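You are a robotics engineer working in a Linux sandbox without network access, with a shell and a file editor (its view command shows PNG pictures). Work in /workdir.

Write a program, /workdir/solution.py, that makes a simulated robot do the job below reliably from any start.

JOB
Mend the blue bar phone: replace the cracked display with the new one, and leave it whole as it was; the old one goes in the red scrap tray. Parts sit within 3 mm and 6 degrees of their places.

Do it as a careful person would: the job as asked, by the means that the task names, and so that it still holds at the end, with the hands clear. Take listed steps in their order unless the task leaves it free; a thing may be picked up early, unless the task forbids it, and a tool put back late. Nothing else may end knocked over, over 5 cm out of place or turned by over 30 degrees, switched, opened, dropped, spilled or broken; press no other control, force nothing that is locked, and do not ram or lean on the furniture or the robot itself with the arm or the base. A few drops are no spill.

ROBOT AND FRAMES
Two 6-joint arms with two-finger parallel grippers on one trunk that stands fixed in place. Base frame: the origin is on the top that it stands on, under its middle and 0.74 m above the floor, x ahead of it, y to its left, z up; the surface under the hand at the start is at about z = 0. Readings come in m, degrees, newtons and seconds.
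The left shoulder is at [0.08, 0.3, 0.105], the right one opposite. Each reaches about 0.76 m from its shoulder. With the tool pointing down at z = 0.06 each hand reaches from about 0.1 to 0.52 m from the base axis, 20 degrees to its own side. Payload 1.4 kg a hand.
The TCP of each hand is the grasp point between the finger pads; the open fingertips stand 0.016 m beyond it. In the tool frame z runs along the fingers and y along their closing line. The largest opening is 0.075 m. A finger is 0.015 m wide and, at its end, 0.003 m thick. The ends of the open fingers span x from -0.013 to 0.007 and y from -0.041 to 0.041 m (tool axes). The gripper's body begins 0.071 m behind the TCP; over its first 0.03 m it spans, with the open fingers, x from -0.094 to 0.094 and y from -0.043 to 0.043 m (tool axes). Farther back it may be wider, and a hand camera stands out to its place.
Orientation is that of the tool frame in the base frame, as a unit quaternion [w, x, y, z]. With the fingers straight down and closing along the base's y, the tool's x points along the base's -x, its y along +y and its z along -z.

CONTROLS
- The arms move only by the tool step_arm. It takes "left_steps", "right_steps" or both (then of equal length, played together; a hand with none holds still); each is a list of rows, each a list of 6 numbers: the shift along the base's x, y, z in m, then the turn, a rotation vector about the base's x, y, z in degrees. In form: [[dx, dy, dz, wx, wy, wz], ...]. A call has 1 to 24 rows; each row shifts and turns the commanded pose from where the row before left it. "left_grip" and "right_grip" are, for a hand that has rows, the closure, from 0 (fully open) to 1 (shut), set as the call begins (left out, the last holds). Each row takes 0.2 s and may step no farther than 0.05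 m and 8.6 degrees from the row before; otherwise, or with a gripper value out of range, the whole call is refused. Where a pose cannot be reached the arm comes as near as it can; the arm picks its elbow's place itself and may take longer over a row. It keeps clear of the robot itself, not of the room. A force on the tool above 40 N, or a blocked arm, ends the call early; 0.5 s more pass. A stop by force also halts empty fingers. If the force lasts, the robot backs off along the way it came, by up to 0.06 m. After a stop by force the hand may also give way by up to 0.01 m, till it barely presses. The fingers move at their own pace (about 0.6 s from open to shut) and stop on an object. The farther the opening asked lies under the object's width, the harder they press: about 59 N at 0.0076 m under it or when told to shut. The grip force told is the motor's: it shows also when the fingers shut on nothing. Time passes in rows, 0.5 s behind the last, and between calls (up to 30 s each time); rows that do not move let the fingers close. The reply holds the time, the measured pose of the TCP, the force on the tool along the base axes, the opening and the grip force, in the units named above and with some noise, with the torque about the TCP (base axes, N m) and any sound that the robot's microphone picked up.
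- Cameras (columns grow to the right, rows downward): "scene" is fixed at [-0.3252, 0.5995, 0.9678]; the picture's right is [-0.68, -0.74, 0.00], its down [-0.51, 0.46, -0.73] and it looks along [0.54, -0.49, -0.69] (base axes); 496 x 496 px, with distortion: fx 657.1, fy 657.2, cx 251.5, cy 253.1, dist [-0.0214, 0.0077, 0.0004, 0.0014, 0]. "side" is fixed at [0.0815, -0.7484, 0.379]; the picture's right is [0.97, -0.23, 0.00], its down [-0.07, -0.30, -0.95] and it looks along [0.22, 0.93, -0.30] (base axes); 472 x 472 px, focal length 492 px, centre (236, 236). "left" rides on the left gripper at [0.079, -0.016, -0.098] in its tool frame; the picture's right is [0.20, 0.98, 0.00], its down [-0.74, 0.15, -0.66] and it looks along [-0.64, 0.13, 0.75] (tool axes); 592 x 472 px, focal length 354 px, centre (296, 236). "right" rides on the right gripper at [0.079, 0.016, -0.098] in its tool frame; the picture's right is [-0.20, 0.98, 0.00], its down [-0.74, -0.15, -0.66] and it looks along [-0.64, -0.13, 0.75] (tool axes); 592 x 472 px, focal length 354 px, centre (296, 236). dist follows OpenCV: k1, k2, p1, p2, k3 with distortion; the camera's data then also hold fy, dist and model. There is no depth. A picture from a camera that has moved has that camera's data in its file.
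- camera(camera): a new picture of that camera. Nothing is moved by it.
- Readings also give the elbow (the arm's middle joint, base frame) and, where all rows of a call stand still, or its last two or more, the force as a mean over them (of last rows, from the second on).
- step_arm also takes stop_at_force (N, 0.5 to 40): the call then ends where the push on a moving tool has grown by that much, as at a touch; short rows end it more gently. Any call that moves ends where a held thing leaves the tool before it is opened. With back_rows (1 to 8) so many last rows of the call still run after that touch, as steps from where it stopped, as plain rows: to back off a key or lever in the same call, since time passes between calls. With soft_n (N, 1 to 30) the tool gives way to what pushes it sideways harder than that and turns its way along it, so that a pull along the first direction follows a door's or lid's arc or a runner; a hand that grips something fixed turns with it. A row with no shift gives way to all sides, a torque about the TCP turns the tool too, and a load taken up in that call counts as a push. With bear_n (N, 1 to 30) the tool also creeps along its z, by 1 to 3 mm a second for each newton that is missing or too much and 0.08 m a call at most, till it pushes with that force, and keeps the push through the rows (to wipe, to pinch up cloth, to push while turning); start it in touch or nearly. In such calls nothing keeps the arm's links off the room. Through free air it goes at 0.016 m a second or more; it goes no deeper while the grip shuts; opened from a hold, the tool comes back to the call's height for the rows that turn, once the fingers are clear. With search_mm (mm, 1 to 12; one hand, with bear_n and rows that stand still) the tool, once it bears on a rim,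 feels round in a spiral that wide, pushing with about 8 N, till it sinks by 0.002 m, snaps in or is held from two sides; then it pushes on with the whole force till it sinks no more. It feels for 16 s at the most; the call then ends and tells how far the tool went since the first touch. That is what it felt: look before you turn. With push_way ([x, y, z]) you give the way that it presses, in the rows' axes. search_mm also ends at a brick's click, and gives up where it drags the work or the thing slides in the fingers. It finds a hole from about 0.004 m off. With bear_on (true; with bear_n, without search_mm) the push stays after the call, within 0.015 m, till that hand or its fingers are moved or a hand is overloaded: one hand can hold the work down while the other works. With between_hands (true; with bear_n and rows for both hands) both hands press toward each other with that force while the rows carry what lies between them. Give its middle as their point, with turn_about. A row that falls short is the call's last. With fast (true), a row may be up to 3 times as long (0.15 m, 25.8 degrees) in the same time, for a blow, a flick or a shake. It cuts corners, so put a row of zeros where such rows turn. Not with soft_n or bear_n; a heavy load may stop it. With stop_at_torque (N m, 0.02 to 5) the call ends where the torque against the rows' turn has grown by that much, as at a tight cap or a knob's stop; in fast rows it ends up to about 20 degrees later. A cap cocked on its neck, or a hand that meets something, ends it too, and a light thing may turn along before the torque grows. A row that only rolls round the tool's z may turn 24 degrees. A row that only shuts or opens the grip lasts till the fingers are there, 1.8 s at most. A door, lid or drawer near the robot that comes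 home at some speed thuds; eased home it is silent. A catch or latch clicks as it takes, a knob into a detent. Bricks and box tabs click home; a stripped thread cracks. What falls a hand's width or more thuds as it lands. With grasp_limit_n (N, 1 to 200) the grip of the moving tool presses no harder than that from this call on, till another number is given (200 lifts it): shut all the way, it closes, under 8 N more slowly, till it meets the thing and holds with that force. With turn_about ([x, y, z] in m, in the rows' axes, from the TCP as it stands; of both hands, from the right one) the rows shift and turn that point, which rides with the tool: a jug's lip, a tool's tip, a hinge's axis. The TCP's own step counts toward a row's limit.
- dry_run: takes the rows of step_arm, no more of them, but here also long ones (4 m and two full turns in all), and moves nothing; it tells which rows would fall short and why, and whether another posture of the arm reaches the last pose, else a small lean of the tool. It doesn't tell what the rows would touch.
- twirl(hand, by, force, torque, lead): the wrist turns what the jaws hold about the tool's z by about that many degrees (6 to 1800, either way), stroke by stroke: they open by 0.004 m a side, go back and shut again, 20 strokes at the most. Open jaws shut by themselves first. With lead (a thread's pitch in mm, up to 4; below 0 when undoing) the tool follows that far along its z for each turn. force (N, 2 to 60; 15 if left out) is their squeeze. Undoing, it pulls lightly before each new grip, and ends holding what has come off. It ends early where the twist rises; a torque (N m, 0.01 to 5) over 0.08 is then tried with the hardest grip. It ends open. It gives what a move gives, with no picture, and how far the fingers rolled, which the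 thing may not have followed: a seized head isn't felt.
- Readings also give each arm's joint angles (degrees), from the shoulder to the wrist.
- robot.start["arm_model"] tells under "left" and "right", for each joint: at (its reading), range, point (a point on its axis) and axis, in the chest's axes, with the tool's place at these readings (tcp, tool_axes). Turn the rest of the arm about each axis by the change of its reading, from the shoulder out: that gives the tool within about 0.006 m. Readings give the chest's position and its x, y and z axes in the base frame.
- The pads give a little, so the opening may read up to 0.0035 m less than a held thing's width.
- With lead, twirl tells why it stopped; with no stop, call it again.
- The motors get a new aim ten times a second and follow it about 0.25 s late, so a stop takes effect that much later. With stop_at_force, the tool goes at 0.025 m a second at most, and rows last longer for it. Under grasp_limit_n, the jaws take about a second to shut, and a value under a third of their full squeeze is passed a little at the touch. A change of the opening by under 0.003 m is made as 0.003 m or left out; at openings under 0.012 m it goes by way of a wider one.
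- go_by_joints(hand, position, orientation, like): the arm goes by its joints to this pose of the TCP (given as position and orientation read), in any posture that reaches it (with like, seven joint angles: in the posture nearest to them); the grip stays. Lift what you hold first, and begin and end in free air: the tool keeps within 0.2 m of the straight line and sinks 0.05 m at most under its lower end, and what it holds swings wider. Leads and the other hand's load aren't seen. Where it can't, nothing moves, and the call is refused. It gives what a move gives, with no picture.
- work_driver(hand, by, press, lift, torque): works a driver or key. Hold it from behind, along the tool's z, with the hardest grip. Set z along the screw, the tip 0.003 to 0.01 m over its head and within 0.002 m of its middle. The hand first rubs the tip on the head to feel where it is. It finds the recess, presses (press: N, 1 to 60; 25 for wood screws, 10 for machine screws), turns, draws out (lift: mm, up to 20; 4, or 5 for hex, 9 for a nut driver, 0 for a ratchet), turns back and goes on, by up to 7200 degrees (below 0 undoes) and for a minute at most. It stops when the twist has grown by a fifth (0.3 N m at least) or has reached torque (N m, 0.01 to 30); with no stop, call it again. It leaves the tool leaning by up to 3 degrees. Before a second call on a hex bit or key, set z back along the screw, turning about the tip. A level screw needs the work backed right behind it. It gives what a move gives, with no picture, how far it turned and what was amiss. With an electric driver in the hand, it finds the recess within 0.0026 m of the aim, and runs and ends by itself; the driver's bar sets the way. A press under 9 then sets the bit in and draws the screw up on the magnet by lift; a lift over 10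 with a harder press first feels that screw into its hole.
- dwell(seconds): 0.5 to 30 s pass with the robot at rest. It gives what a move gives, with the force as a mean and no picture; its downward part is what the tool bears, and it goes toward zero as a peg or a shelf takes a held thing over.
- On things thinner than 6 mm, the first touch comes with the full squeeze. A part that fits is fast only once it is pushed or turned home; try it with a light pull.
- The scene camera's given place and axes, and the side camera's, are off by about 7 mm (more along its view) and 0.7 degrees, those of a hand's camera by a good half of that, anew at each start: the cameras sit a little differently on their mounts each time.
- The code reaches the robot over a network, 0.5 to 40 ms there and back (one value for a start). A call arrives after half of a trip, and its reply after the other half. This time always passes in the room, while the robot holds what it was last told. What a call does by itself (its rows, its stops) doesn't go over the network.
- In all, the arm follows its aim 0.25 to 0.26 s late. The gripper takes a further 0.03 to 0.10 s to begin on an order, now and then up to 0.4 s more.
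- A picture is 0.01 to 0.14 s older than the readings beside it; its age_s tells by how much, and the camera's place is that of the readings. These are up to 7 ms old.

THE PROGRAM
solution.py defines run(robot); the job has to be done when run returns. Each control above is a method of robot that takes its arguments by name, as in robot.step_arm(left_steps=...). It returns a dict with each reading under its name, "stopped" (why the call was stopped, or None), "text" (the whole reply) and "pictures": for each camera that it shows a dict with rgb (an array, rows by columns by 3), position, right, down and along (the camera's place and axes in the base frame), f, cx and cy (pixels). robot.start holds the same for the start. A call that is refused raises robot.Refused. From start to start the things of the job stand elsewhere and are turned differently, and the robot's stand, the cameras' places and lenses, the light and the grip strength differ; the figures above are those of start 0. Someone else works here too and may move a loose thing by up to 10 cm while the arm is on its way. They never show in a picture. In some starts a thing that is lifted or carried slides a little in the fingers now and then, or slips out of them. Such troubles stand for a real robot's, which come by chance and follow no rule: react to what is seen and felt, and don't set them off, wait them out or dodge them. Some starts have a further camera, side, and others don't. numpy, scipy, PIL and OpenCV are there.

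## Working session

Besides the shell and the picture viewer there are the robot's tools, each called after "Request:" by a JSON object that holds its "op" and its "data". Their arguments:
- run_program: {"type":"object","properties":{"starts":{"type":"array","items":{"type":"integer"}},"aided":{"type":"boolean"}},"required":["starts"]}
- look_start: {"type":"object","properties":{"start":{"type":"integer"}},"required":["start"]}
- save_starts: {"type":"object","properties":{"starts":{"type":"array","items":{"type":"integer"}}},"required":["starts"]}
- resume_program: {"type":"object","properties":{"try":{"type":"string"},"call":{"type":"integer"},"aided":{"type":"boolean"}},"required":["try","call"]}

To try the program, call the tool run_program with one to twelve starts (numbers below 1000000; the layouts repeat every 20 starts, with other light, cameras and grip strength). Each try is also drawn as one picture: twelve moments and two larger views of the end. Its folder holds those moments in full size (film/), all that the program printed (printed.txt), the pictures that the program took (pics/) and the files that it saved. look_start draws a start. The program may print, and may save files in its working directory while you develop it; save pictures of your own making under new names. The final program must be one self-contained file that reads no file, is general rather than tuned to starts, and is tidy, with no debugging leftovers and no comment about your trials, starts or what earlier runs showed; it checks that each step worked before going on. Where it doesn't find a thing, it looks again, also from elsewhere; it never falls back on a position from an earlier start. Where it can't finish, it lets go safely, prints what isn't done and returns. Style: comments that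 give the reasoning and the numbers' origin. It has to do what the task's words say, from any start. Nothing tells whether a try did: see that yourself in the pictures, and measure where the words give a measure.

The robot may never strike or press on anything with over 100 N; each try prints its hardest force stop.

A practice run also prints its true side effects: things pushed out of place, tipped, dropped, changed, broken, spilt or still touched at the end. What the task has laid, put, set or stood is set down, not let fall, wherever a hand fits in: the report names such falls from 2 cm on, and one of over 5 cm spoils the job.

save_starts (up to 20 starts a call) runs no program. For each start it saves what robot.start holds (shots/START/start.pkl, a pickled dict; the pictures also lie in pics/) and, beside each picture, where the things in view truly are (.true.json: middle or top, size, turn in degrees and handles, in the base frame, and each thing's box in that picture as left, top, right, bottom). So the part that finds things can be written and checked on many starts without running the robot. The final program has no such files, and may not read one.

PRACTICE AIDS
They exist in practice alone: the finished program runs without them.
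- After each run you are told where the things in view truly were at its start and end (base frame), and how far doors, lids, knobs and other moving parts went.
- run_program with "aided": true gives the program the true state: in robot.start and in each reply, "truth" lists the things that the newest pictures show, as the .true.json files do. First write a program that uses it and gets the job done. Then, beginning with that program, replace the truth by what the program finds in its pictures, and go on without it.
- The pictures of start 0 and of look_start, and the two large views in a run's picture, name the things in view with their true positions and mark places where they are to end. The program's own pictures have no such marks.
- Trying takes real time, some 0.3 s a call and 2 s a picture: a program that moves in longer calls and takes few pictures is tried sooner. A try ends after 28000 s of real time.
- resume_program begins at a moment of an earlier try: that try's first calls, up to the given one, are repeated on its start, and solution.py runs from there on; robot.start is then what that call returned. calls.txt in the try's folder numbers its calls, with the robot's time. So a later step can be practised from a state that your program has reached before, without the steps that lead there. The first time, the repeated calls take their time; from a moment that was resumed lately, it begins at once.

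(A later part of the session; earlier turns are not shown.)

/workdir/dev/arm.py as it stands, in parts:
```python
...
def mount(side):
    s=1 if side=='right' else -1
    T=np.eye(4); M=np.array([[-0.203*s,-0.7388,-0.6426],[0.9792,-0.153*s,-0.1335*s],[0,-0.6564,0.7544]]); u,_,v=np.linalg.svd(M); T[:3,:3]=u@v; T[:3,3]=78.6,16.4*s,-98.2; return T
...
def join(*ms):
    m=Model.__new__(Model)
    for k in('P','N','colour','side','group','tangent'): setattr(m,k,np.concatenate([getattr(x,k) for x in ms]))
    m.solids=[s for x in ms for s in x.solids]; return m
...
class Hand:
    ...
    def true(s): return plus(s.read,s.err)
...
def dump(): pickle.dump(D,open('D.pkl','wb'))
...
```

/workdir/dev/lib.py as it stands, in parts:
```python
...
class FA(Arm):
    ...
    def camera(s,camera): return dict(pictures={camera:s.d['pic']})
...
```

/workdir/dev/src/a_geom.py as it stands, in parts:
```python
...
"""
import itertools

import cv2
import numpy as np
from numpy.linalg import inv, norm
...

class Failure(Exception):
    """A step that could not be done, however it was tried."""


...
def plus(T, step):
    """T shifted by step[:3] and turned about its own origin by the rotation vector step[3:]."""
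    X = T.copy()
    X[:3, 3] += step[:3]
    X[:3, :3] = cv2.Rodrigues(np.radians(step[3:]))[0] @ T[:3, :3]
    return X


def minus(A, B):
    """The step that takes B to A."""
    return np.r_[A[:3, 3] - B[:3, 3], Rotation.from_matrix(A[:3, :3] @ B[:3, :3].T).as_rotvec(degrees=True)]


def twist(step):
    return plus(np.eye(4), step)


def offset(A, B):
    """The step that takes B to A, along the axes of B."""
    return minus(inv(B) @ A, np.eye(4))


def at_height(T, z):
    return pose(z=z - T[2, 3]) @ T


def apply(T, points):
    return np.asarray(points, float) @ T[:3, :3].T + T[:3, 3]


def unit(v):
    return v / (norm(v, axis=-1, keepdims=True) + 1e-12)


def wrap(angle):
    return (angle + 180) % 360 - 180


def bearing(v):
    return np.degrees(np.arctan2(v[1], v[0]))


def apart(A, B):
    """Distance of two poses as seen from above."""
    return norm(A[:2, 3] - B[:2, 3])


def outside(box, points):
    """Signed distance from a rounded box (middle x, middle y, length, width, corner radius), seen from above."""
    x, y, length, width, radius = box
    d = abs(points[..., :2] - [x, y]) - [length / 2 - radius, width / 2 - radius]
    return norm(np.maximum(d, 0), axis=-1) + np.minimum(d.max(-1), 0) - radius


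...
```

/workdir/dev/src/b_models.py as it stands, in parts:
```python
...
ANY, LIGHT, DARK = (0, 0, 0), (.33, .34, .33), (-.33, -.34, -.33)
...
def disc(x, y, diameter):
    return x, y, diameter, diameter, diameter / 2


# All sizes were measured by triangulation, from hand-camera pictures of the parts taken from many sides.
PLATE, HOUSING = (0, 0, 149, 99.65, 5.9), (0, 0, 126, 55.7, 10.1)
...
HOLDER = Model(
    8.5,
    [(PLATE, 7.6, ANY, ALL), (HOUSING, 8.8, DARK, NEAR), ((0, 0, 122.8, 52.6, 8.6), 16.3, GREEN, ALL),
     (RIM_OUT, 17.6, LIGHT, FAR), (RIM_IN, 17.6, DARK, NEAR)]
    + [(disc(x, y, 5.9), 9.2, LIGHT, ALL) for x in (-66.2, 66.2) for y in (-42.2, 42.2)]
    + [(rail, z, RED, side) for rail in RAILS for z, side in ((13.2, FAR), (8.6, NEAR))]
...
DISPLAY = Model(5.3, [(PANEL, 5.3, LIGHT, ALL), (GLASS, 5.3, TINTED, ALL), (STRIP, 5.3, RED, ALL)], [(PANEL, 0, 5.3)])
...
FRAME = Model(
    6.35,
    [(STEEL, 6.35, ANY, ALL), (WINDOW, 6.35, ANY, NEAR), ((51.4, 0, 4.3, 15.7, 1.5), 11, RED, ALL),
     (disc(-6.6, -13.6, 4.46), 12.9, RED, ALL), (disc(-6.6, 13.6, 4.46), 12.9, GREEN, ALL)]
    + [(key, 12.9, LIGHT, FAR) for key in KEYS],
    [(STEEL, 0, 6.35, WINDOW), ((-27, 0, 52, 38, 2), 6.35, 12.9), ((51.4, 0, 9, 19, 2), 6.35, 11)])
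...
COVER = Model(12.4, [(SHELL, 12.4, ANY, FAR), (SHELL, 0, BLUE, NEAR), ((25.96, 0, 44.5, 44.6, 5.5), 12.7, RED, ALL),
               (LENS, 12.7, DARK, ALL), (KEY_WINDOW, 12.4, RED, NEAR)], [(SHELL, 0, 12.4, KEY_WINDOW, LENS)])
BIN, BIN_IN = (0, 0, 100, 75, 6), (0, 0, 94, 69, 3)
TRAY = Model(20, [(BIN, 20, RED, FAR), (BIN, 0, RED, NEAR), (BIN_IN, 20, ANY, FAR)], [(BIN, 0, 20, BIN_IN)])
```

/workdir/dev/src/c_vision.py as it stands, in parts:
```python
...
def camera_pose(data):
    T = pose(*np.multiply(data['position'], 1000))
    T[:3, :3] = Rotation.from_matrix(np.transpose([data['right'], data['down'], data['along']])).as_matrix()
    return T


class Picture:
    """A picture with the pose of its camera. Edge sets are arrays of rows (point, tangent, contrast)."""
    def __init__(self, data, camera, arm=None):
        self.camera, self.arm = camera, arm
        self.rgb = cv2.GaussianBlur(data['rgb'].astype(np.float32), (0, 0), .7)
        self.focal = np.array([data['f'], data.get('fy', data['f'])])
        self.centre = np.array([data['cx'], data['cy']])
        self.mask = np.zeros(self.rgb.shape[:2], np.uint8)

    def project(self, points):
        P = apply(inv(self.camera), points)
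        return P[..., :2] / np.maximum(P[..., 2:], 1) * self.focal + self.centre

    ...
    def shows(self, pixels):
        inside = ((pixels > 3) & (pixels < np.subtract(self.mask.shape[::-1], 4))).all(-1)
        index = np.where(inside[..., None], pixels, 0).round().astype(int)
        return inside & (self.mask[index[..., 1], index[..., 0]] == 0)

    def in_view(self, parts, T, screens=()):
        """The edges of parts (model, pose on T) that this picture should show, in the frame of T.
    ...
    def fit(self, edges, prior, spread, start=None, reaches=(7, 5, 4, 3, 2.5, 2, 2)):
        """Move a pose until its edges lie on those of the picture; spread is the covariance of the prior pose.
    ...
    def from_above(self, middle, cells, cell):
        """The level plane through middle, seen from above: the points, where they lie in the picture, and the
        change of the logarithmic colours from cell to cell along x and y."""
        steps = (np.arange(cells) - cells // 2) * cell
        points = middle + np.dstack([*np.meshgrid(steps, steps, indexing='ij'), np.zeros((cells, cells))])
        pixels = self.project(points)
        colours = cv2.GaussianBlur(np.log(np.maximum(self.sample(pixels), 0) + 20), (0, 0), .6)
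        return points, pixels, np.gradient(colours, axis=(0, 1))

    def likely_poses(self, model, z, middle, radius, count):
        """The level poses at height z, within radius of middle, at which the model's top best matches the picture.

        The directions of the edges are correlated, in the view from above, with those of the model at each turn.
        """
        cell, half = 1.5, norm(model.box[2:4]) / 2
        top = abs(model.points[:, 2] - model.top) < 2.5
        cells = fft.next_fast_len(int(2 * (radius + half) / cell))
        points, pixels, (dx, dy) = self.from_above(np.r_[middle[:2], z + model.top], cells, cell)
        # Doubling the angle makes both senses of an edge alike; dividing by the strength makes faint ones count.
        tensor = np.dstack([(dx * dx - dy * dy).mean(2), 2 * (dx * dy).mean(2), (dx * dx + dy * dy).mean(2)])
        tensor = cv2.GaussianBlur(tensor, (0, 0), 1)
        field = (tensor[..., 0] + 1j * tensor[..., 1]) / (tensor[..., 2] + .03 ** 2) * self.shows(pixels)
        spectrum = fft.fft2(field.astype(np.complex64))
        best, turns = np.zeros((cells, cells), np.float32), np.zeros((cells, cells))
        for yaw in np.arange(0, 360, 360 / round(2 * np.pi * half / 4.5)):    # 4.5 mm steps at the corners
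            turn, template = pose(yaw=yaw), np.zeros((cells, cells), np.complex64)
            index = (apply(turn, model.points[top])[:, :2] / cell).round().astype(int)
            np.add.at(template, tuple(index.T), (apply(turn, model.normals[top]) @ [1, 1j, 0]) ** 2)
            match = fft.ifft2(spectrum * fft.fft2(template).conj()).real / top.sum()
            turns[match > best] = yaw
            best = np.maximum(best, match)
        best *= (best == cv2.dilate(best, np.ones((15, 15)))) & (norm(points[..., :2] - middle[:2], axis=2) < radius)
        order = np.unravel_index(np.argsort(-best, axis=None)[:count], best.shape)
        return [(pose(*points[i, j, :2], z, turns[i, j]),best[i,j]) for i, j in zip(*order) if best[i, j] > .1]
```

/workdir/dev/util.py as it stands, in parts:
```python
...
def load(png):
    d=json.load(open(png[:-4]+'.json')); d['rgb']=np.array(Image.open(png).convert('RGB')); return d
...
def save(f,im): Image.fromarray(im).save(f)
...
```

View /workdir/start0/pics/000_scene.png

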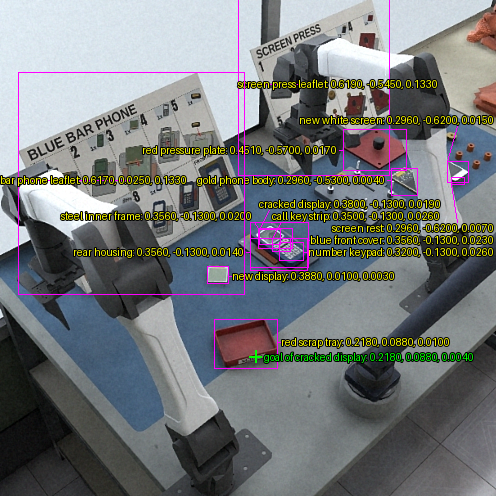

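```bash
cd /workdir/dev; cat t2.py t4.py; ls ../runs ../shots; cat ../shots/0/pics/*scene.true.json | head -c 2500; python3 - <<E
import glob,json
for s in range(20):
    T={}
    for f in glob.glob(f'/workdir/shots/{s}/pics/*.true.json'):
        d=json.load(open(f)); d=d if isinstance(d,list) else d.get('things',d)
        for t in d:
            if 'centre' in t: T[t['name']]=t
    if s==0: print(list(T))
    print(s,' | '.join('%s %d,%d,%d'%(n[:12],t['centre'][0]*1e3,t['centre'][1]*1e3,t['yaw']+90) for n,t in T.items() if any(k in n for k in('holder','new','tray','leaflet','press'))))
E
```

```text
exec(open('lib.py').read())
R=[]
for s in STARTS:
    D,T=survey(s)
    for k,d in enumerate(D):
        p=pic(d)
        if k: mid=p.camera[:3,3]+230*unit(p.camera[:3,2]*[1,1,0]); rad=250; hand=(6,3)
        else: mid=np.array([270,80,0]); rad=450; hand=(7,.7)
        for name,model,z,parts,turns in[('rear housing',COVER,16.1,WHOLE,(0,180)),('new display',DISPLAY,0,[(DISPLAY,I)],(0,90,180,270)),('red scrap tray',TRAY,0,[(TRAY,I)],(0,))]:
            for rank,(c,m) in enumerate(p.likely_poses(model,z,mid,rad,4)):
                res=[]
                for a in turns:
                    X=at_height(c,0)@pose(yaw=a); e=p.in_view(parts,X); F,sc=p.fit(e,X,spread(p,X,(5,5,.3,.2,.2,5),hand)); res.append((sc,len(e),F,X))
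                sc,n,F,X=max(res,key=lambda r:r[0]); dy=wrap(bearing(X[:3,0])-bearing(T[name][:3,0]))
                R.append(dict(s=s,k=k,name=name,rank=rank,m=m,sc=sc,n=n,F=F,X=X,true=apart(X,T[name])<45,dy=dy,dist=apart(X,p.camera)))
pickle.dump(R,open('t2.pkl','wb'))
exec(open('lib.py').read())
class R: start=pickle.load(open('../shots/0/start.pkl','rb'))
D,T=survey(0); a=Arm(R,'left'); P={s:pic([d for d in D if d['side']==s][0]) for s in('left','right')}; M={s:[d for d in D if d['side']==s][0]['mount'] for s in P}
X,Y=np.meshgrid(np.arange(70,540,20),np.arange(-420,640,20),indexing='ij'); G=np.c_[X.ravel(),Y.ravel(),0*X.ravel()]
r=np.minimum(norm(G[:,:2]-[60,300],axis=1),norm(G[:,:2]-[60,-300],axis=1)); keep=(r>110)&(r<500)&(norm(G,axis=1)>80)&((G[:,1]<400)|(r<380)); G=G[keep]
ring=np.array([[0,0,0],[35,0,0],[-35,0,0],[0,35,0],[0,-35,0],[25,25,0],[-25,25,0],[25,-25,0],[-25,-25,0]])
C=[]
for x,y,z,yaw,pit in itertools.product((180,210,240),(100,160,220,300,380,440),(145,175,205),range(-150,136,15),(0,-10,-20)):
    T=pose(x,y,z,yaw,pit)@DOWN
    if norm([x-60,y-300])<150 or abs(a.heading(T)[1])>105 or a.slack(T)<4: continue
    c=0
    for s,sg in(('left',1),('right',-1)):
        p=P[s]; p.camera=pose(x,sg*y,z,sg*yaw,pit)@DOWN@M[s]; v=G-p.camera[:3,3]; d=norm(v,axis=1)
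        c=c+p.shows(p.project(G[:,None]+ring)).all(1)*np.clip((d*d/-v[:,2]-900)/(450-900),0,1)
    C.append(((x,y,z,yaw,pit),c))
print(len(C)); A=np.array([c for _,c in C]); val=lambda c:(1-np.exp(-1.5*c)).mean(-1)
for n in(6,12):
    sel=[] if n==6 else sel; fixed=len(sel)
    while len(sel)<n: sel.append(val(A+A[sel].sum(0)).argmax())
    for it in range(3):
        for i in range(fixed,n): sel[i]=val(A+A[sel].sum(0)-A[sel[i]]).argmax()
    c=A[sel].sum(0); print(sorted([C[i][0] for i in sel[fixed:]],key=lambda t:-t[3]),val(c),(c>.3).mean(),G[c<.2][::3,:2].tolist())
../runs:
002_start0
003_start0
004_start0
005_start0
006_start0
007_start0
008_start0
009_start0
009_start3
010_start0
011_start0
012_start0
013_start0
014_start0
015_start5
016_start0
016_start1
016_start11
016_start15
016_start16
016_start17
016_start18
016_start2
016_start3
016_start4
016_start7
016_start8

../shots:
0
1
10
11
12
13
14
15
16
17
18
19
2
3
4
5
6
7
8
9
{"time_s": 0.0, "things": [{"name": "new display", "centre": [0.388, 0.01, 0.003], "size": [0.04, 0.044, 0.006], "yaw": 46.0, "tilt": 0, "foot_top_z": [0.0, 0.006], "box": [207, 266, 228, 283]}, {"name": "call key strip", "centre": [0.35, -0.13, 0.026], "size": [0.042, 0.015, 0.007], "yaw": -90.0, "tilt": 0, "foot_top_z": [0.023, 0.029], "box": [272, 238, 290, 251]}, {"name": "number keypad", "centre": [0.32, -0.13, 0.026], "size": [0.042, 0.038, 0.007], "yaw": -90.0, "tilt": 0, "foot_top_z": [0.023, 0.029], "box": [279, 242, 303, 260]}, {"name": "rear housing", "centre": [0.356, -0.13, 0.014], "size": [0.056, 0.126, 0.011], "yaw": -90.0, "tilt": 0, "foot_top_z": [0.008, 0.019], "box": [250, 238, 307, 270]}, {"name": "steel inner frame", "centre": [0.356, -0.13, 0.02], "size": [0.051, 0.118, 0.007], "yaw": -90.0, "tilt": 0, "foot_top_z": [0.016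, 0.024], "box": [258, 228, 292, 248]}, {"name": "blue front cover", "centre": [0.356, -0.13, 0.023], "size": [0.056, 0.126, 0.012], "yaw": -90.0, "tilt": 0, "foot_top_z": [0.016, 0.029], "box": [250, 222, 308, 267]}, {"name": "cracked display", "centre": [0.38, -0.13, 0.019], "size": [0.04, 0.044, 0.006], "yaw": -90.0, "tilt": 0, "foot_top_z": [0.016, 0.022], "box": [259, 229, 280, 244]}, {"name": "scrap tray", "top": [0.218, 0.088, 0.004], "size": [0.094, 0.069], "yaw": -115.0}, {"name": "gold phone body", "centre": [0.296, -0.53, 0.004], "size": [0.058, 0.122, 0.007], "yaw": -90.0, "tilt": 0, "foot_top_z": [0.0, 0.007], "box": [391, 168, 417, 195]}, {"name": "red scrap tray", "centre": [0.218, 0.088, 0.01], "size": [0.1, 0.075, 0.02], "yaw": -115.0, "tilt": 0, "foot_top_z": [0.0, 0.02], "box": [214, 319, 277, 368]}, {"name": "red pressure plate", "centre": [0.451, -0.57, 0.017], "size": [0.116, 0.128, 0.033], "yaw": 0.0, "tilt": 0, "foot_top_z": [0.0, 0.033], "box": [343, 129, 406, 170]}, {"name": "screen press leaflet", "centre": [0.619, -0.545, 0.133], "size": [0.42, 0.193, 0.265], "yaw": -90.0, "tilt": 0, "foot_top_z": [0.0, 0.265], "box": [238, -2, 389, 175]}, {"name": "bar phone leaflet", "centre": [0.617, 0.025, 0.133], "size": [0.42, 0.193, 0.265], "yaw": -89.0, "tilt": 0, "foot_top_z": [0.0, 0.265], "box": [18, 72, 244, 294]}, {"name": "new white screen", "centre": [0.296, -0.62, 0.015], "size": [0.055, 0.119, 0.003], "yaw": -90.0, "tilt": 0, "foot_top_z": [0.013, 0.016], "box": [447, 161, 468, 182]}, {"name": "screen rest", "centre": [0.296, -0.62, 0.007], "size": [0.04, 0.11, 0.013], "yaw": -90.0, "tilt"['new display', 'call key strip', 'number keypad', 'rear housing', 'steel inner frame', 'blue front cover', 'cracked display', 'gold phone body', 'red scrap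 tray', 'red pressure plate', 'screen press leaflet', 'bar phone leaflet', 'new white screen', 'screen rest']
0 new display 388,10,136 | red scrap tr 218,88,-25 | red pressure 451,-570,90 | screen press 619,-545,0 | bar phone le 617,25,1 | new white sc 296,-620,0
1 new display 304,87,177 | red scrap tr 235,214,-32 | red pressure 451,-520,90 | screen press 619,-495,0 | new white sc 296,-570,0 | bar phone le 619,-19,-1
2 new display 460,-168,-43 | bar phone le 561,95,-2 | red pressure 401,-570,90 | screen press 569,-545,0 | red scrap tr 221,41,234 | new white sc 246,-620,0
3 new display 350,-199,185 | red scrap tr 231,332,25 | red pressure 451,-520,90 | bar phone le 581,95,1 | screen press 619,-495,0 | new white sc 296,-570,0
4 new display 200,-56,-37 | red scrap tr 266,245,17 | bar phone le 442,130,-3 | red pressure 401,-570,90 | screen press 569,-545,0 | new white sc 246,-620,0
5 new display 81,61,215 | red scrap tr 263,144,-28 | red pressure 351,-520,90 | screen press 519,-495,0 | new white sc 196,-570,0 | bar phone le 483,-25,-7
6 new display 253,-119,-64 | red pressure 301,-470,90 | screen press 469,-445,0 | red scrap tr 248,131,238 | bar phone le 454,7,1 | new white sc 146,-520,0
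7 new display 257,337,77 | screen press 519,-295,0 | bar phone le 495,365,2 | red pressure 351,-320,90 | new white sc 196,-370,0 | red scrap tr 77,494,5
8 new display 119,-40,135 | red scrap tr 294,152,193 | red pressure 451,-570,90 | bar phone le 565,-38,-8 | screen press 619,-545,0
9 new display 339,-29,266 | red scrap tr 244,258,18 | screen press 519,-545,0 | red pressure 351,-570,90 | bar phone le 520,15,0 | new white sc 196,-620,0
10 new display 232,112,210 | red scrap tr 273,243,-2 | bar phone le 478,158,-10 | screen press 519,-495,0 | red pressure 351,-520,90 | new white sc 196,-570,0
11 new display 429,86,-55 | red scrap tr 317,128,14 | red pressure 451,-570,90 | bar phone le 588,37,2 | screen press 619,-545,0 | new white sc 296,-620,0
12 new display 127,-15,-78 | bar phone le 566,181,-3 | red pressure 451,-520,90 | red scrap tr 271,56,238 | screen press 619,-495,0 | new white sc 296,-570,0
13 new display 303,-39,21 | bar phone le 526,-99,-4 | red scrap tr 163,239,3 | red pressure 401,-570,90 | screen press 569,-545,0 | new white sc 246,-620,0
14 new display 392,96,-87 | red scrap tr 283,151,156 | red pressure 451,-520,90 | bar phone le 579,85,-9 | screen press 619,-495,0
15 new display 509,-154,164 | bar phone le 555,161,2 | red pressure 451,-520,90 | screen press 619,-495,0 | new white sc 296,-570,0 | red scrap tr 249,31,-5
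16 new display 111,-118,73 | red scrap tr 192,153,250 | red pressure 301,-470,90 | screen press 469,-445,0 | bar phone le 415,32,9 | new white sc 146,-520,0
17 new display 209,382,-12 | red pressure 451,-220,90 | new white sc 296,-270,0 | bar phone le 542,478,0 | screen press 619,-195,0 | red scrap tr 185,592,19
18 new display 188,-2,210 | bar phone le 411,-84,-5 | red scrap tr 138,172,34 | screen press 469,-545,0 | red pressure 301,-570,90 | new white sc 146,-620,0
19 new display 263,101,202 | red scrap tr 276,221,-3 | bar phone le 474,185,-2 | screen press 519,-495,0 | red pressure 351,-520,90 | new white sc 196,-570,0
```

```bash
cd /workdir/dev && python3 - <<'E'
import re
p='src/a_geom.py'; s=open(p).read()
s=s.replace('''import itertools

import cv2''','''import itertools
from collections import namedtuple

import cv2''')
s=s.replace('''class Failure(Exception):
    """A step that could not be done, however it was tried."""
''','''class Mishap(Exception):
    """A step went wrong, but may be tried again."""


class Failure(Exception):
    """The job cannot be finished."""
''')
open(p,'w').write(s)
p='src/c_vision.py'; s=open(p).read()
s=s.replace("return [(pose(*points[i, j, :2], z, turns[i, j]),best[i,j]) for i, j in zip(*order) if best[i, j] > .1]","return [pose(*points[i, j, :2], z, turns[i, j]) for i, j in zip(*order) if best[i, j] > .1]")
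s=s.replace('''        self.camera, self.arm = camera, arm
''','''        self.camera, self.arm = camera, arm
        self.doubt = np.repeat([5, 2.5] if arm else [7, .7], 3)     # how far off the camera's pose may be
''')
open(p,'w').write(s)
E
cat > src/d_arm.py <<'E'
# ---------------------------------------------------------------- the arms

DOWN = pose(pitch=180)      # fingers down, closing along y, the camera behind them and looking ahead
TIP = 16                    # the fingertips stand this far beyond the TCP
WIDE = 75                   # the largest opening
# The outline of a finger as its camera sees it: tool frame, y counted outward from the gripping face.
FINGER = np.array([[5, 7.63, -10.56], [5.6, 2.47, 15.98], [4.58, 0, 16.09], [-5.55, 0, 15.93], [-23.92, 0, -4.1]])
FINGER_ROOT = np.array([[-50, 0, -45], [-20, 30, -70], [12, 60, -50], [12, 42, -42]])
BODY = np.array([(x, y, -71) for x in np.linspace(-94, 94, 11) for y in (-43, 0, 43)]
                + [(115, y, -98) for y in (-35, 0, 35)])        # the gripper's underside, and its camera
BODY_ROW = 420              # from this row of a hand's picture on, the gripper's body is in the way


class Arm:
    """One arm with its hand and camera. `pose` is where the tool truly is, as far as the pictures have shown."""

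    def __init__(self, robot, side):
        self.robot, self.side, self.sign = robot, side, 1 if side == 'left' else -1
        self.take(robot.start)
        self.command = self.read.copy()
        self.error = np.zeros(6)                            # the true pose less the reading
        self.mount, self.calibrated = inv(self.read) @ camera_pose(robot.start['pictures'][side]), False
        self.load, self.sounds = 0, ''                      # the width of what is held; what has been heard
        model, chest = robot.start['arm_model'][side], np.multiply(robot.start['chest position'], 1000)
        real = np.any(model['axis'], axis=1)                # the list of seven has one joint that is not there
        self.axes, self.pivots = unit(np.array(model['axis'])[real]), np.array(model['point'])[real] * 1000 + chest
        self.angles, self.ranges = np.array(model['at'])[real], np.array(model['range'])[real]
        self.tool = pose(*(np.multiply(model['tcp'], 1000) + chest))
        self.tool[:3, :3] = np.transpose(model['tool_axes'])
        self.foot = pose(*self.pivots[0][:2])

    @property
    def pose(self):
        return plus(self.read, self.error)

    @property
    def lag(self):
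        """How far the tool has stayed above its command."""
        return self.read[2, 3] - self.command[2, 3]

    def take(self, reply):
        self.read = pose(*np.multiply(reply[self.side + '_position'], 1000))
        self.read[:3, :3] = Rotation.from_quat(np.roll(reply[self.side + '_orientation'], -1)).as_matrix()
        self.force = np.array(reply[self.side + '_contact_force'])
        self.width = reply[self.side + '_grip_width'] * 1000

    def heading(self, T):
        """The bearing of a tool pose from the arm's foot, and how far the wrist is rolled from that bearing."""
        out = bearing(T[:3, 3] - self.foot[:3, 3])
        return out, wrap(bearing(T[:3, 1]) - 90 - out)

    def slack(self, T):
        """Degrees that the joints have left to their limits at this tool pose; below 0 if it is out of reach."""
        T = plus(T, -self.error)
        out, roll = self.heading(T)
        q = np.array([out, 20, 90, 70, 90, -roll])          # elbow up, as the arms stand
        for _ in range(12):
            X, axes, pivots = np.eye(4), [], []
            for axis, pivot, angle in zip(self.axes, self.pivots, q - self.angles):
                axes.append(X[:3, :3] @ axis)
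                pivots.append(apply(X, pivot))
                turn = twist(np.r_[0, 0, 0, axis * angle])
                turn[:3, 3] = pivot - apply(turn, pivot)
                X = X @ turn
            X = X @ self.tool
            miss = minus(T, X)
            if abs(miss).max() < .3:
                return min((q - self.ranges[:, 0]).min(), (self.ranges[:, 1] - q).min())
            J = np.c_[np.radians(np.cross(axes, X[:3, 3] - pivots)), axes]
            q = q + np.clip(np.linalg.solve(J @ J.T + 1e-3 * np.eye(6), J @ miss), -25, 25)
        return -1

    def strain(self, T):
        """A cost for holding the tool so: a wrist rolled far, and an arm stretched or folded, are less sure."""
        return (self.heading(T)[1] / 90) ** 2 + ((apart(T, self.foot) - 280) / 150) ** 2

    def drawn_in(self, T, distance):
        return pose(*unit(self.foot[:2, 3] - T[:2, 3]) * distance) @ T

    def eased(self, T):
        """This pose, or if it is out of reach the nearest one toward the foot that is not."""
        return next((X for X in (self.drawn_in(T, d) for d in range(0, 120, 10)) if self.slack(X) > 1), T)

    def play(self, poses, **options):
        """Lead the command through these poses, 0.2 s each. False if the arm could not reach one of them."""
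        reached = True
        while len(poses):
            rows = []
            for T in poses[:24]:
                row = minus(T, self.command).round(1)       # as the robot rounds it, so the command stays known
                self.command = plus(self.command, row)
                rows.append((row / [1000, 1000, 1000, 1, 1, 1]).tolist())
            reply, poses = self.robot.step_arm(**{self.side + '_steps': rows}, **options), poses[24:]
            self.take(reply)
            self.sounds += ' '.join(line for line in reply['text'].splitlines() if line.startswith('heard'))
            if reply['stopped'] or 'short by' in reply['text']:
                self.command, reached, poses = self.read.copy(), False, []      # the robot goes on from where it is
            if reply['stopped'] or self.width < self.load - 3:
                raise Mishap(f"the {self.side} arm: {reply['stopped'] or 'the fingers are empty'}")
        return reached

    def line(self, A, B, pace):
        """Poses from A to B, at most pace mm and 8 degrees apart, over which the wrist rolls evenly."""
        (out, roll), (end_out, end_roll) = self.heading(A), self.heading(B)
        rest = minus(plus(B, [0, 0, 0, 0, 0, out + roll - end_out - end_roll]), A)
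        turning = abs(end_roll - roll) + norm(rest[3:]) + .42 * norm(rest[:2])      # degrees a mm, close to the foot
        count = int(max(norm(rest[:3]) / pace, turning / 8)) + 1
        poses = [(t, plus(A, rest * t)) for t in np.arange(1, count + 1) / count]
        return [plus(T, [0, 0, 0, 0, 0, self.heading(T)[0] - out + t * (end_roll - roll)]) for t, T in poses]

    def move(self, *stops, pace=25, settle=False):
        """Go through these tool poses. Friction leaves the tool up to 2.5 mm from the last; to settle is to end
        with a dying shake of all joints, which brings it within 0.5."""
        poses = [self.command]
        for T in stops:
            poses += self.line(poses[-1], plus(T, -self.error), pace)
        way = np.r_[pose(yaw=self.heading(poses[-1])[0])[:3, :3] @ [1.2, .8, 1], 0, 0, 0]
        shake = (3.2, -2.5, 1.9, -1.4, 1, -.6, .3, 0, 0) if settle else (0,)
        return self.play(poses[1:] + [plus(poses[-1], way * size) for size in shake])

    def lift(self, rise, pace):
        """Move the command up or down, wherever the arm itself has got to."""
        return self.move(pose(z=rise) @ plus(self.command, self.error), pace=pace)

    def grip(self, opening, force=200):
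        self.load = 0
        self.play([self.command] * 5, grasp_limit_n=force, **{self.side + '_grip': 1 - min(opening / WIDE, 1)})

    def fingers(self, shape, opening=None):
        return [(shape + [0, (opening or self.width) / 2, 0]) * [1, side, 1] for side in (1, -1)]

    def photo(self):
        """A new picture of the hand's camera, with the gripper masked out."""
        picture = Picture(self.robot.camera(camera=self.side)['pictures'][self.side], self.pose @ self.mount, self)
        for finger in self.fingers(np.r_[FINGER, FINGER_ROOT]):
            cv2.fillPoly(picture.mask, [picture.project(apply(self.pose, finger)).round().astype(np.int32)], 1)
        picture.mask[BODY_ROW:] = 1
        picture.mask = cv2.dilate(picture.mask, np.ones((7, 7), np.uint8))
        return picture

    def calibrate(self, pictures):
        """Find where the camera truly sits on the hand from the outline of the fingers, and correct the pictures.

        In the mean of pictures from several places the background is blurred and the fingers are not.
        """
        lens = self.robot.start['pictures'][self.side]
        mean = Picture(dict(lens, rgb=np.mean([picture.rgb for picture in pictures], 0)), self.mount)
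        edges = np.array([(*point, *unit(b - a) * side, *DARK)
                          for side, finger in zip((1, -1), self.fingers(FINGER)) for a, b in zip(finger, finger[1:])
                          for point in np.linspace(a, b, int(norm(b - a) / 1.5) + 2)[1:-1]])
        spread = np.diag([4, 4, 5, .2, .2, .2]) ** 2        # a turn of the camera looks just like a shift
        shifts = itertools.product((-4, 0, 4), (-4, 0, 4), (-8, 0, 8))
        seen, score = max((mean.fit(edges, pose(), spread, pose(*self.mount[:3, :3] @ shift)) for shift in shifts),
                          key=lambda fit: fit[1])
        if score > .7:
            correction = inv(self.mount) @ inv(seen) @ self.mount
            self.mount, self.calibrated = self.mount @ correction, True
            for picture in pictures:
                picture.camera = picture.camera @ correction


E
cat > src/e_bench.py <<'E'
# ---------------------------------------------------------------- where the things are

# How far a thing may be from where it is thought to be: standard deviations along and about its own axes.
FIXED = np.zeros(6)
LEVEL = np.array([12, 12, 0, 0, 0, 10])     # it lies flat
ASKEW = np.array([10, 10, 8, 8, 8, 10])     # it may lie on something
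HELD = np.array([2, 2, 2, 3, 3, 3])
SURE, LIKELY = .85, .62                     # shares of a thing's edges that have to be found

# Hand poses (x, y, z, yaw, pitch; mirrored for the right hand) from which the cameras cover all that the arms reach.
# They keep close to the robot, because nothing is known yet of what stands farther out.
TOURS = [[(190, 400, 145, 100, 0), (210, 380, 205, 45, -20), (240, 220, 175, 30, -10), (240, 120, 175, -10, -10),
          (240, 160, 205, -75, -20), (210, 130, 145, -135, 0), (210, 300, 145, -75, -10)],
         [(210, 380, 175, 60, -10), (240, 380, 205, 30, -20), (240, 300, 175, 60, -20), (180, 160, 145, 0, 0),
          (240, 220, 205, -45, -20), (240, 100, 205, -75, -20), (240, 300, 145, -75, -10)]]
PARKED = (190, 400, 145, 35, 0)
LANE = 215                  # at this x the gripper, which spans 103 mm all round, clears the arms' feet
CRUISE = 90                 # an empty hand travels with its fingertips well above all that lies on the table
ROBOT = [(disc(0, 0, 104), 0, 88), (disc(0, 0, 44), 88, 999)] + [(disc(60, y, 90), 0, 150) for y in (-300, 300)]
MAP = np.array([250, 50, 0]), 300, 3        # middle, cells and cell size of the map of the table

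Sighting = namedtuple('Sighting', 'score seen true freedom picture')


class Thing:
    """Something on the bench. It rides on its base: the table, another thing, or the arm that holds it."""

    def __init__(self, name, model, turns=(0, 180)):
        self.name, self.model, self.turns = name, model, turns      # turns that leave its outline alike
        self.base, self.local, self.freedom, self.lost = None, pose(), LEVEL, True

    @property
    def pose(self):
        return self.base.pose @ self.local if self.base else self.local

    def put(self, base, T, freedom):
        self.base, self.local, self.freedom, self.lost = base, inv(base.pose) @ T, freedom, False


class Part(Thing):
    """A part of the phone.

    seat: its pose in the phone; hover: from this height over the seat it may meet something;
    pinch: the point between the fingertips when it is held; force: of that grip; snaps: whether it is pressed home.
    """

    def __init__(self, name, model, turns, seat, hover, pinch, force, snaps):
        super().__init__(name, model, turns)
        self.seat, self.hover, self.pinch, self.force, self.snaps = seat, hover, pinch, force, snaps

    def width(self, grasp):
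        """Its width between the fingers, with the tool at the pose grasp in its own frame."""
        return self.model.box[2 + int(abs(grasp[1, 1]) > .7)]


class Bench:
    """The arms and the things, and how the things are found."""

    def __init__(self, robot):
        self.robot, self.arms = robot, [Arm(robot, 'right'), Arm(robot, 'left')]
        self.out = set(self.arms)                           # the arms that are not parked
        self.table, self.phone, self.tray = Thing('table', None), Thing('phone', HOLDER), Thing('tray', TRAY, (0,))
        self.table.lost = False
        # The fingertips have to stay above the rim round the display and the housing under frame and cover.
        self.old, self.new = (Part(name, DISPLAY, (0, 90, 180, 270), pose(24, 0, 16.3), 2, (0, 0, 2.9), 22, False)
                              for name in ('cracked display', 'new display'))
        self.frame = Part('frame', FRAME, (0, 180), pose(z=16.3), 6, (-10, 0, 2.3), 45, True)
        self.cover = Part('cover', COVER, (0, 180), pose(z=16.1), 7, (0, 0, 4.5), 45, True)
        self.parts = [self.old, self.new, self.frame, self.cover]
        self.things = [self.phone, self.tray] + self.parts
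        for part in (self.old, self.frame, self.cover):
            part.put(self.phone, part.seat, FIXED)
        # Until a picture shows it bare, the table counts as cluttered.
        self.clutter, self.evidence = np.full((2, MAP[1], MAP[1]), 1e-3)

    def others(self, thing):
        """The things whose places are known, but for this one and what rides on it."""
        return [other for other in self.things if not (other.lost or getattr(other.base, 'lost', False))
                and thing not in (other, other.base)]

    def gap(self, points, thing=None):
        """How near these points come, sideways, to the robot and to the things but this one."""
        gaps = []
        for solids, T in [(ROBOT, pose())] + [(other.model.solids, other.pose) for other in self.others(thing)]:
            local = apply(inv(T), points)
            for box, _, top, *holes in solids:
                gap = np.max([outside(box, local)] + [-outside(hole, local) for hole in holes], axis=0)
                gaps.append(gap[local[:, 2] < top].min(initial=99))
        return min(gaps)

    # ------------------------------------------------------------ seeing

    def sighting(self, picture, thing, guess, freedom):
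        """Fit a thing to a picture from a guess at its pose.

        Where it is seen differs from the guess partly because the thing is elsewhere, and partly because the camera
        is. The difference is shared out between them by their covariances, as in a Kalman filter.
        """
        R, lever = guess[:3, :3].T, guess[:3, 3] - picture.camera[:3, 3]
        J = np.block([[R, R @ np.radians(np.cross(np.eye(3), lever)).T], [0 * R, R]])
        own = np.diag(freedom ** 2)
        spread = own + (freedom is not HELD) * (J * picture.doubt ** 2) @ J.T
        parts = [(thing.model, pose())] + [(part.model, part.local) for part in self.parts if part.base is thing]
        screens = [(other.model, other.pose) for other in self.others(thing)]
        seen, score = picture.fit(picture.in_view(parts, guess, screens), guess, spread)
        if score > .4:                                      # other edges may be in view from where the fit has got to
            seen, score = picture.fit(picture.in_view(parts, seen, screens), guess, spread, seen, (3, 2, 2))
        step = offset(seen, guess)
        pull = np.linalg.solve(spread, step)
        return Sighting(score * (step @ pull < 40), seen, guess @ twist(own @ pull), freedom, picture)

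    def sightings(self, picture, thing, middle, radius):
        """What looks like a loose thing within radius of middle. The phone is told by its cover."""
        model, rise = (COVER, self.cover.seat[2, 3]) if thing is self.phone else (thing.model, 0)
        layers = [(0, LEVEL)] + [(z, ASKEW) for z in (5, 13, 21) if thing.freedom is ASKEW]
        return [max((self.sighting(picture, thing, at_height(T, z) @ pose(yaw=turn), freedom) for turn in thing.turns),
                    key=lambda sighting: sighting.score)
                for z, freedom in layers for T in picture.likely_poses(model, z + rise, middle, radius, 4)]

    def see(self, picture, thing, radius=0):
        """Find a thing in a picture just taken, and correct its pose and the hand's. True if it is there.

        It is sought where it should be, then from ever farther off, and a loose thing anywhere within radius.
        """
        if thing.freedom is HELD:
            steps = [np.zeros(6), *np.diag(HELD * 2.5), *np.diag(HELD * -2.5)]
        else:
            steps = sorted((np.r_[x, y, 0, 0, 0, 0] for x in range(-18, 19, 6) for y in range(-18, 19, 6)), key=norm)
        found = []
        for step in steps[:1 if radius else None]:
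            found.append(self.sighting(picture, thing, thing.pose @ twist(step), thing.freedom))
            if found[-1].score > SURE:
                break
        if radius and (thing.lost or found[-1].score <= SURE):
            found += self.sightings(picture, thing, thing.pose[:3, 3], radius)
        best = max(found, key=lambda sighting: sighting.score - .05 * (sighting.freedom is ASKEW))
        if best.score < LIKELY:
            return False
        if thing.freedom is not FIXED:
            thing.put(thing.base, best.true, best.freedom)
        correction, arm = thing.pose @ inv(best.seen), picture.arm
        arm.error, picture.camera = minus(correction @ arm.pose, arm.read), correction @ picture.camera
        if thing is self.phone:                             # large and fast on the table, it is the best landmark
            picture.doubt = picture.doubt / 10
        return True

    def note(self, picture):
        """Enter into the map where a picture shows edges on the table; a near view outweighs the far ones."""
        points, pixels, slopes = picture.from_above(*MAP)
        edges = np.clip((norm(slopes, axis=(0, 3)) - .06) / .1, 0, 1)
        weight = picture.shows(pixels) * (300 / norm(points - picture.camera[:3, 3], axis=2)) ** 4 / picture.doubt[0]
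        self.clutter += weight * edges
        self.evidence += weight

    # ------------------------------------------------------------ getting about

    def travel(self, arm, goal, z=CRUISE):
        """Go to a tool pose at height z or above, with the other arm parked.

        What is tall stands at the back of the table, so the hand draws back before it goes sideways or turns.
        """
        for other in self.out - {arm}:
            self.park(other)
        self.out.add(arm)
        self.route(arm, goal, z)

    def route(self, arm, goal, z):
        ends = [at_height(T, max(z, T[2, 3])) for T in (arm.pose, goal)]
        turn, corners = abs(sum(arm.heading(ends[0])) - sum(arm.heading(goal))), []
        if apart(*ends) > 70 or turn > 30:
            far = abs(ends[0][1, 3] - goal[1, 3]) > 130 or turn > 30
            x = LANE if far else max(LANE, min(T[0, 3] for T in ends))
            for T in ends:
                corner = pose(x - T[0, 3]) @ T
                corners.append(plus(corner, [0, 0, 0, 0, 0, arm.heading(corner)[0] - arm.heading(T)[0]]))
        stops = [arm.eased(T) for T in (ends[0], *corners, ends[1])] + [goal]
        if not arm.move(*stops) and norm(minus(arm.pose, goal)) > 10:
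            raise Mishap(f'the {arm.side} arm fell short')

    @staticmethod
    def stance(arm, x, y, z, yaw, pitch):
        return pose(x, arm.sign * y, z, arm.sign * yaw, pitch) @ DOWN

    def park(self, arm):
        self.route(arm, self.stance(arm, *PARKED), CRUISE)
        self.out.discard(arm)

    # ------------------------------------------------------------ searching

    def tour(self, views):
        """Pictures of the whole table, from both hands and from the fixed camera."""
        pictures = []
        for arm in self.arms:
            if arm in self.out:
                self.park(arm)
        for arm in self.arms:
            arm.grip(WIDE)
            arm.error, own = np.zeros(6), []
            self.out.add(arm)
            for view in views:
                arm.move(self.stance(arm, *view))
                own.append(arm.photo())
            if not arm.calibrated:
                arm.calibrate(own)
            self.park(arm)
            pictures += own
        scene = self.robot.camera(camera='scene')['pictures']['scene']
        return pictures + [Picture(scene, camera_pose(scene))]

    def overviews(self, T):
        """Arms and tool poses from which to see a place on the table, from different sides, the easiest first."""
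        options = []
        for arm, yaw, back in itertools.product(self.arms, range(-180, 180, 20), (40, 80, 120, 160, 200)):
            view = pose(*T[:2, 3], 135, yaw) @ pose(-back) @ DOWN
            if view[0, 3] < max(240, T[0, 3] - 140) and apart(view, arm.foot) > 150:
                options.append((arm.strain(view) + abs(back - 110) / 60 + .3 * (arm not in self.out), arm, yaw, view))
        used = []
        for _, arm, yaw, view in sorted(options, key=lambda option: option[0]):
            if all(abs(wrap(yaw - other)) > 30 for other in used) and self.gap(apply(view, BODY)) > 20 \
                    and arm.slack(view) > 3:
                used.append(yaw)
                yield arm, view

    def inspect(self, thing, radius, views):
        """Look for a thing near its place, from up to so many sides. True if it is found."""
        for arm, view in itertools.islice(self.overviews(thing.pose), views):
            self.travel(arm, view)
            if arm.width < WIDE - 3:
                arm.grip(WIDE)
            picture = arm.photo()
            if thing is not self.phone and apart(thing.pose, self.phone.pose) < 130:
                self.see(picture, self.phone)
            if self.see(picture, thing, radius):
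                self.note(picture)
                return True
        return False

    def identify(self, pictures, thing):
        """Take the place on which the most pictures agree, and make sure by a closer look.

        The leaflet shows the parts as well, but it stands upright, so its pictures seem to lie elsewhere in each view.
        """
        found = []
        for picture in pictures:
            ahead = picture.camera[:3, 3] + 230 * unit(picture.camera[:3, 2] * [1, 1, 0])
            found += self.sightings(picture, thing, *((ahead, 250) if picture.arm else (MAP[0], 450)))
        found = [sighting for sighting in found if sighting.score > .5]
        for _ in range(3):
            if not found:
                return
            groups = [[other for other in found if apart(one.true, other.true) < 35] for one in found]
            group = max(groups, key=lambda group: sum((sighting.score - .5) ** 2 for sighting in group))
            found = [sighting for sighting in found if not any(sighting is member for member in group)]
            best = max(group, key=lambda sighting: sighting.score)
            steps = [minus(sighting.true, best.true) for sighting in group]
            thing.put(self.table, plus(best.true, np.mean([s for s in steps if abs(s[5]) < 20], 0)), best.freedom)
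            if thing is self.phone:
                thing.freedom = FIXED                       # from now on everything is reckoned from it
            if self.inspect(thing, 0 if thing is self.phone else 45, 2):
                return
            thing.freedom, thing.lost = LEVEL, True

    def search(self, *things):
        """Search the whole table, and if need be again from other places."""
        pictures = []
        for views in TOURS:
            pictures += self.tour(views)
            for thing in things:
                if thing.lost:
                    self.identify(pictures, thing)
            if not any(thing.lost for thing in things):
                return pictures
        raise Failure('could not find the ' + ' or the '.join(thing.name for thing in things if thing.lost))


E
cat > src/f_job.py <<'E'
# ---------------------------------------------------------------- the job

class Job(Bench):
    """Moves the parts, one step at a time; after each step the next is chosen from where the parts then are."""

    def __init__(self, robot):
        super().__init__(robot)
        self.refused = []           # arms and tool poses that have turned out not to work

    # ------------------------------------------------------------ planning

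    def spots(self, part, yaws):
        """Bare places on the table where a part can be laid, as (cost, pose), the best first."""
        middle, cells, cell = MAP
        points = grid(middle, cells, cell)
        taken = self.clutter / self.evidence
        for box, T in [(solid[0], pose()) for solid in ROBOT] + [(t.model.box, t.pose) for t in self.others(part)]:
            taken[outside(box, apply(inv(T), points)) < 3] = 100
        # No farther out than the phone, where the arms reach well and the leaflets are not in the way.
        way = points - self.phone.pose[:3, 3]
        detour = norm(way, axis=2) / 150 + np.where((way[..., 0] < 12) & (points[..., 0] > 120), 0, 100)
        spots = []
        for yaw in yaws:
            around = outside(part.model.box, apply(pose(yaw=-yaw), grid(np.zeros(3), 61, cell))) < 14   # for fingers
            cost = cv2.filter2D(taken, -1, around / around.sum()) * 40 + detour
            best = (cost == cv2.erode(cost, np.ones((13, 13)))) & (cost < 12)
            spots += [(c, pose(*p, yaw)) for c, p in zip(cost[best], points[best])]
        return sorted(spots, key=lambda spot: spot[0])

    def goals(self, part, destination):
        """The poses that the part may have at its destination, as (cost, pose)."""
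        if destination is self.phone:
            return [(0, self.phone.pose @ part.seat)]
        if destination is self.tray:                        # its floor is 4 mm thick
            return [(abs(x) / 20, self.tray.pose @ pose(x, 0, 4, yaw))
                    for x in (0, -15, 15) for yaw in range(0, 360, 30)]
        yaw = bearing(part.pose[:3, 0])
        return sorted(((cost + abs(turn) / 45, T) for turn in (0, -30, 30, -60, 60, -90, 90)
                       for cost, T in self.spots(part, [yaw + turn])), key=lambda goal: goal[0])[:30]

    def holds(self, part):
        """The ways to hold a part, as (cost, arm, tool pose in the part's frame). Leaning the tool adds reach."""
        holds = []
        for arm, turn, lean in itertools.product(self.arms, part.turns, (0, -10, 10, -20, 20)):
            corner = 5 * np.sin(np.radians(abs(lean)))      # the fingertip is 10 mm wide, so a corner dips
            grasp = pose(z=corner) @ pose(*part.pinch, turn, lean) @ DOWN @ pose(z=-TIP)
            holds.append((abs(lean) / 8, arm, grasp))
        return holds

    def usable(self, holds, part, T):
        """Those of the holds with which the part can be had at the pose T, the cheapest first, with that cost added."""
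        options = [(cost + arm.strain(T @ grasp), arm, grasp) for cost, arm, grasp in holds]
        for cost, arm, grasp in sorted(options, key=lambda option: option[0]):
            tool, spare = T @ grasp, 1 if part.base is arm else 4       # a plan must not fail by a hair once begun
            if abs(arm.heading(tool)[1]) > 118 or not 130 < apart(tool, arm.foot) < 550:
                continue
            if any(arm is other and norm(minus(tool, X)) < 12 for other, X in self.refused):
                continue
            tips = apply(tool, np.concatenate(arm.fingers(FINGER + [0, 2, 0], part.width(grasp) + 8)))
            if tips[:, 2].min() > 0 and self.gap(tips, part) > 0 and self.gap(apply(tool, BODY), part) > spare * 2 \
                    and min(arm.slack(tool), arm.slack(pose(z=30) @ tool)) > spare:
                yield cost, arm, grasp

    def plan(self, part, destination):
        """The arm, the grasp, and where to take the part: to its destination, or if no grasp serves at both ends,
        to a place on the table where it can be taken afresh, by either hand."""
        every = self.holds(part)
        if part.base in self.arms:
            first = [(0, part.base, inv(part.local))]
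        else:
            first = list(self.usable(every, part, part.pose))
        goals, plans = self.goals(part, destination), []
        for extra, goal in goals:
            for cost, arm, grasp in itertools.islice(self.usable(first, part, goal), 1):
                plans.append((cost + extra, arm, grasp, destination, goal))
        if destination is not self.table and not any(plan[0] < 6 for plan in plans):
            last = [hold for _, goal in goals[:12] for hold in self.usable(every, part, goal)]
            for extra, spot in self.spots(part, range(0, 360, 30))[:150]:
                for (cost, arm, grasp), (rest, *_) in zip(self.usable(first, part, spot), self.usable(last, part, spot)):
                    plans.append((cost + extra / 2 + rest + 2, arm, grasp, self.table, spot))
                    break
        if not plans:
            raise Failure(f'the hands cannot bring the {part.name} to the {destination.name}')
        return min(plans, key=lambda plan: plan[0])[1:]

    # ------------------------------------------------------------ handling

    def lookout(self, arm, tool):
        """Above and short of a tool pose, from where the camera sees the place whole."""
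        return arm.eased(pose(z=55) @ arm.drawn_in(tool, np.clip(apart(tool, arm.foot) - 170, 0, 30)))

    def approach(self, arm, tool, stop, z=CRUISE):
        """Travel to a stop on the way to a tool pose; if that fails, the pose is not planned again."""
        try:
            self.travel(arm, stop, z)
        except Mishap:
            if arm.width > arm.load - 3:
                self.refused.append((arm, tool))
            raise

    def must_see(self, picture, thing, radius=0):
        if not self.see(picture, thing, radius):
            thing.lost = thing.freedom is not FIXED and thing.freedom is not HELD
            raise Mishap(f'the {thing.name} is not where it was')

    def pick(self, arm, part, grasp):
        """Steer the fingers round a part, grip it and draw it up."""
        seated, planned, width = part.base is self.phone, part.pose, part.width(grasp)
        landmark = self.phone if seated else part
        self.approach(arm, planned @ grasp, self.lookout(arm, planned @ grasp))
        arm.grip(width + 14)
        self.must_see(arm.photo(), landmark, 0 if seated else 130)
        if norm(minus(part.pose, planned)) > 25:
            raise Mishap(f'the {part.name} has moved')
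        for rise in (part.model.top + 6, 0, 0, 0, 0):
            reached = arm.move(part.pose @ pose(z=rise) @ grasp, pace=12, settle=True)
            self.must_see(arm.photo(), landmark)
            miss = offset(arm.pose, part.pose @ grasp)
            if not rise and (abs(miss) < [2, 1.5, .6, 2, 2, 2]).all():
                break
            if not reached:
                self.refused.append((arm, part.pose @ grasp))
                raise Mishap(f'the {arm.side} arm does not reach the {part.name}')
        arm.grip(0, part.force)
        if abs(arm.width - width + .6) > 1.8:               # the pads give a little
            too_wide = arm.width > width
            part.pinch = np.add(part.pinch, [0, 0, .6 if too_wide else -.6])
            arm.grip(width + 14)
            raise Mishap(f'the fingers missed the {part.name}')
        arm.load, start = arm.width, arm.read
        part.put(arm, part.pose, HELD)
        # A part that is snapped in lets go at 7 to 15 N, and the arm gives about 1.5 mm for each newton.
        arm.lift(14, 4)
        while minus(arm.read, start)[2] < 8:
            if arm.lag < -55:
                raise Failure(f'the {part.name} does not come off')
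            arm.lift(6, 3)
        self.must_see(arm.photo(), part)

    def carry(self, arm, part, tool, stop):
        """Carry a part just high enough to pass over everything, so that it comes to no harm should it slip."""
        here = arm.pose
        way = [here, pose(LANE, here[1, 3]), pose(LANE, stop[1, 3]), stop]
        points = np.concatenate([np.linspace(A[:3, 3], B[:3, 3], 20) for A, B in zip(way, way[1:])])
        reach = norm(part.model.box[2:4]) / 2 + 25
        tops = [other.pose[2, 3] + max(solid[2] for solid in other.model.solids) for other in self.others(part)
                if outside(other.model.box, apply(inv(other.pose), points)).min() < reach]
        z = max(tops + [12]) + 10 + here[2, 3] - part.pose[2, 3]
        self.approach(arm, tool, arm.eased(at_height(stop, z)), z)

    @staticmethod
    def touch_down(arm, drop):
        """Lower the hand by about drop, and on until it stays behind its command by more than friction explains."""
        arm.lift(-drop - 3, 2)
        for _ in range(10):
            before = arm.lag
            arm.lift(-2, 1)
            if arm.lag > max(3.2, before + 1.2):
                return
        raise Mishap('nothing was touched')

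    def release(self, arm, part):
        """Let go without a jolt, and draw back for a look."""
        arm.move(pose(z=-1) @ arm.pose, pace=4)
        part.put(self.table, part.pose, ASKEW)
        arm.grip(arm.width + 9)
        arm.lift(part.model.top + 10, 6)
        arm.move(self.lookout(arm, pose(z=-part.model.top - 10) @ arm.pose))
        return arm.photo()

    def lay(self, arm, part, support, goal):
        """Set a part down on the table or in the tray."""
        place, tool = inv(support.pose) @ goal, goal @ inv(part.local)
        if support is self.tray:
            self.carry(arm, part, tool, arm.drawn_in(tool, np.clip(apart(tool, arm.foot) - 170, 0, 70)))
            self.must_see(arm.photo(), support, 130)
            if norm(minus(support.pose @ place, goal)) > 25:
                raise Mishap('the tray has moved')
            tool = support.pose @ place @ inv(part.local)
        self.carry(arm, part, tool, tool)
        picture = arm.photo()
        self.must_see(picture, part)
        if support is self.tray:
            self.must_see(picture, support)
        goal = support.pose @ place
        arm.move(pose(z=20) @ goal @ inv(part.local), pace=12)
        self.touch_down(arm, 20)
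        if part.pose[2, 3] > goal[2, 3] + 10:
            self.refused.append((arm, tool))
            raise Mishap(f'something is in the way of the {part.name}')
        picture = self.release(arm, part)
        if support is self.tray:
            self.must_see(picture, support)
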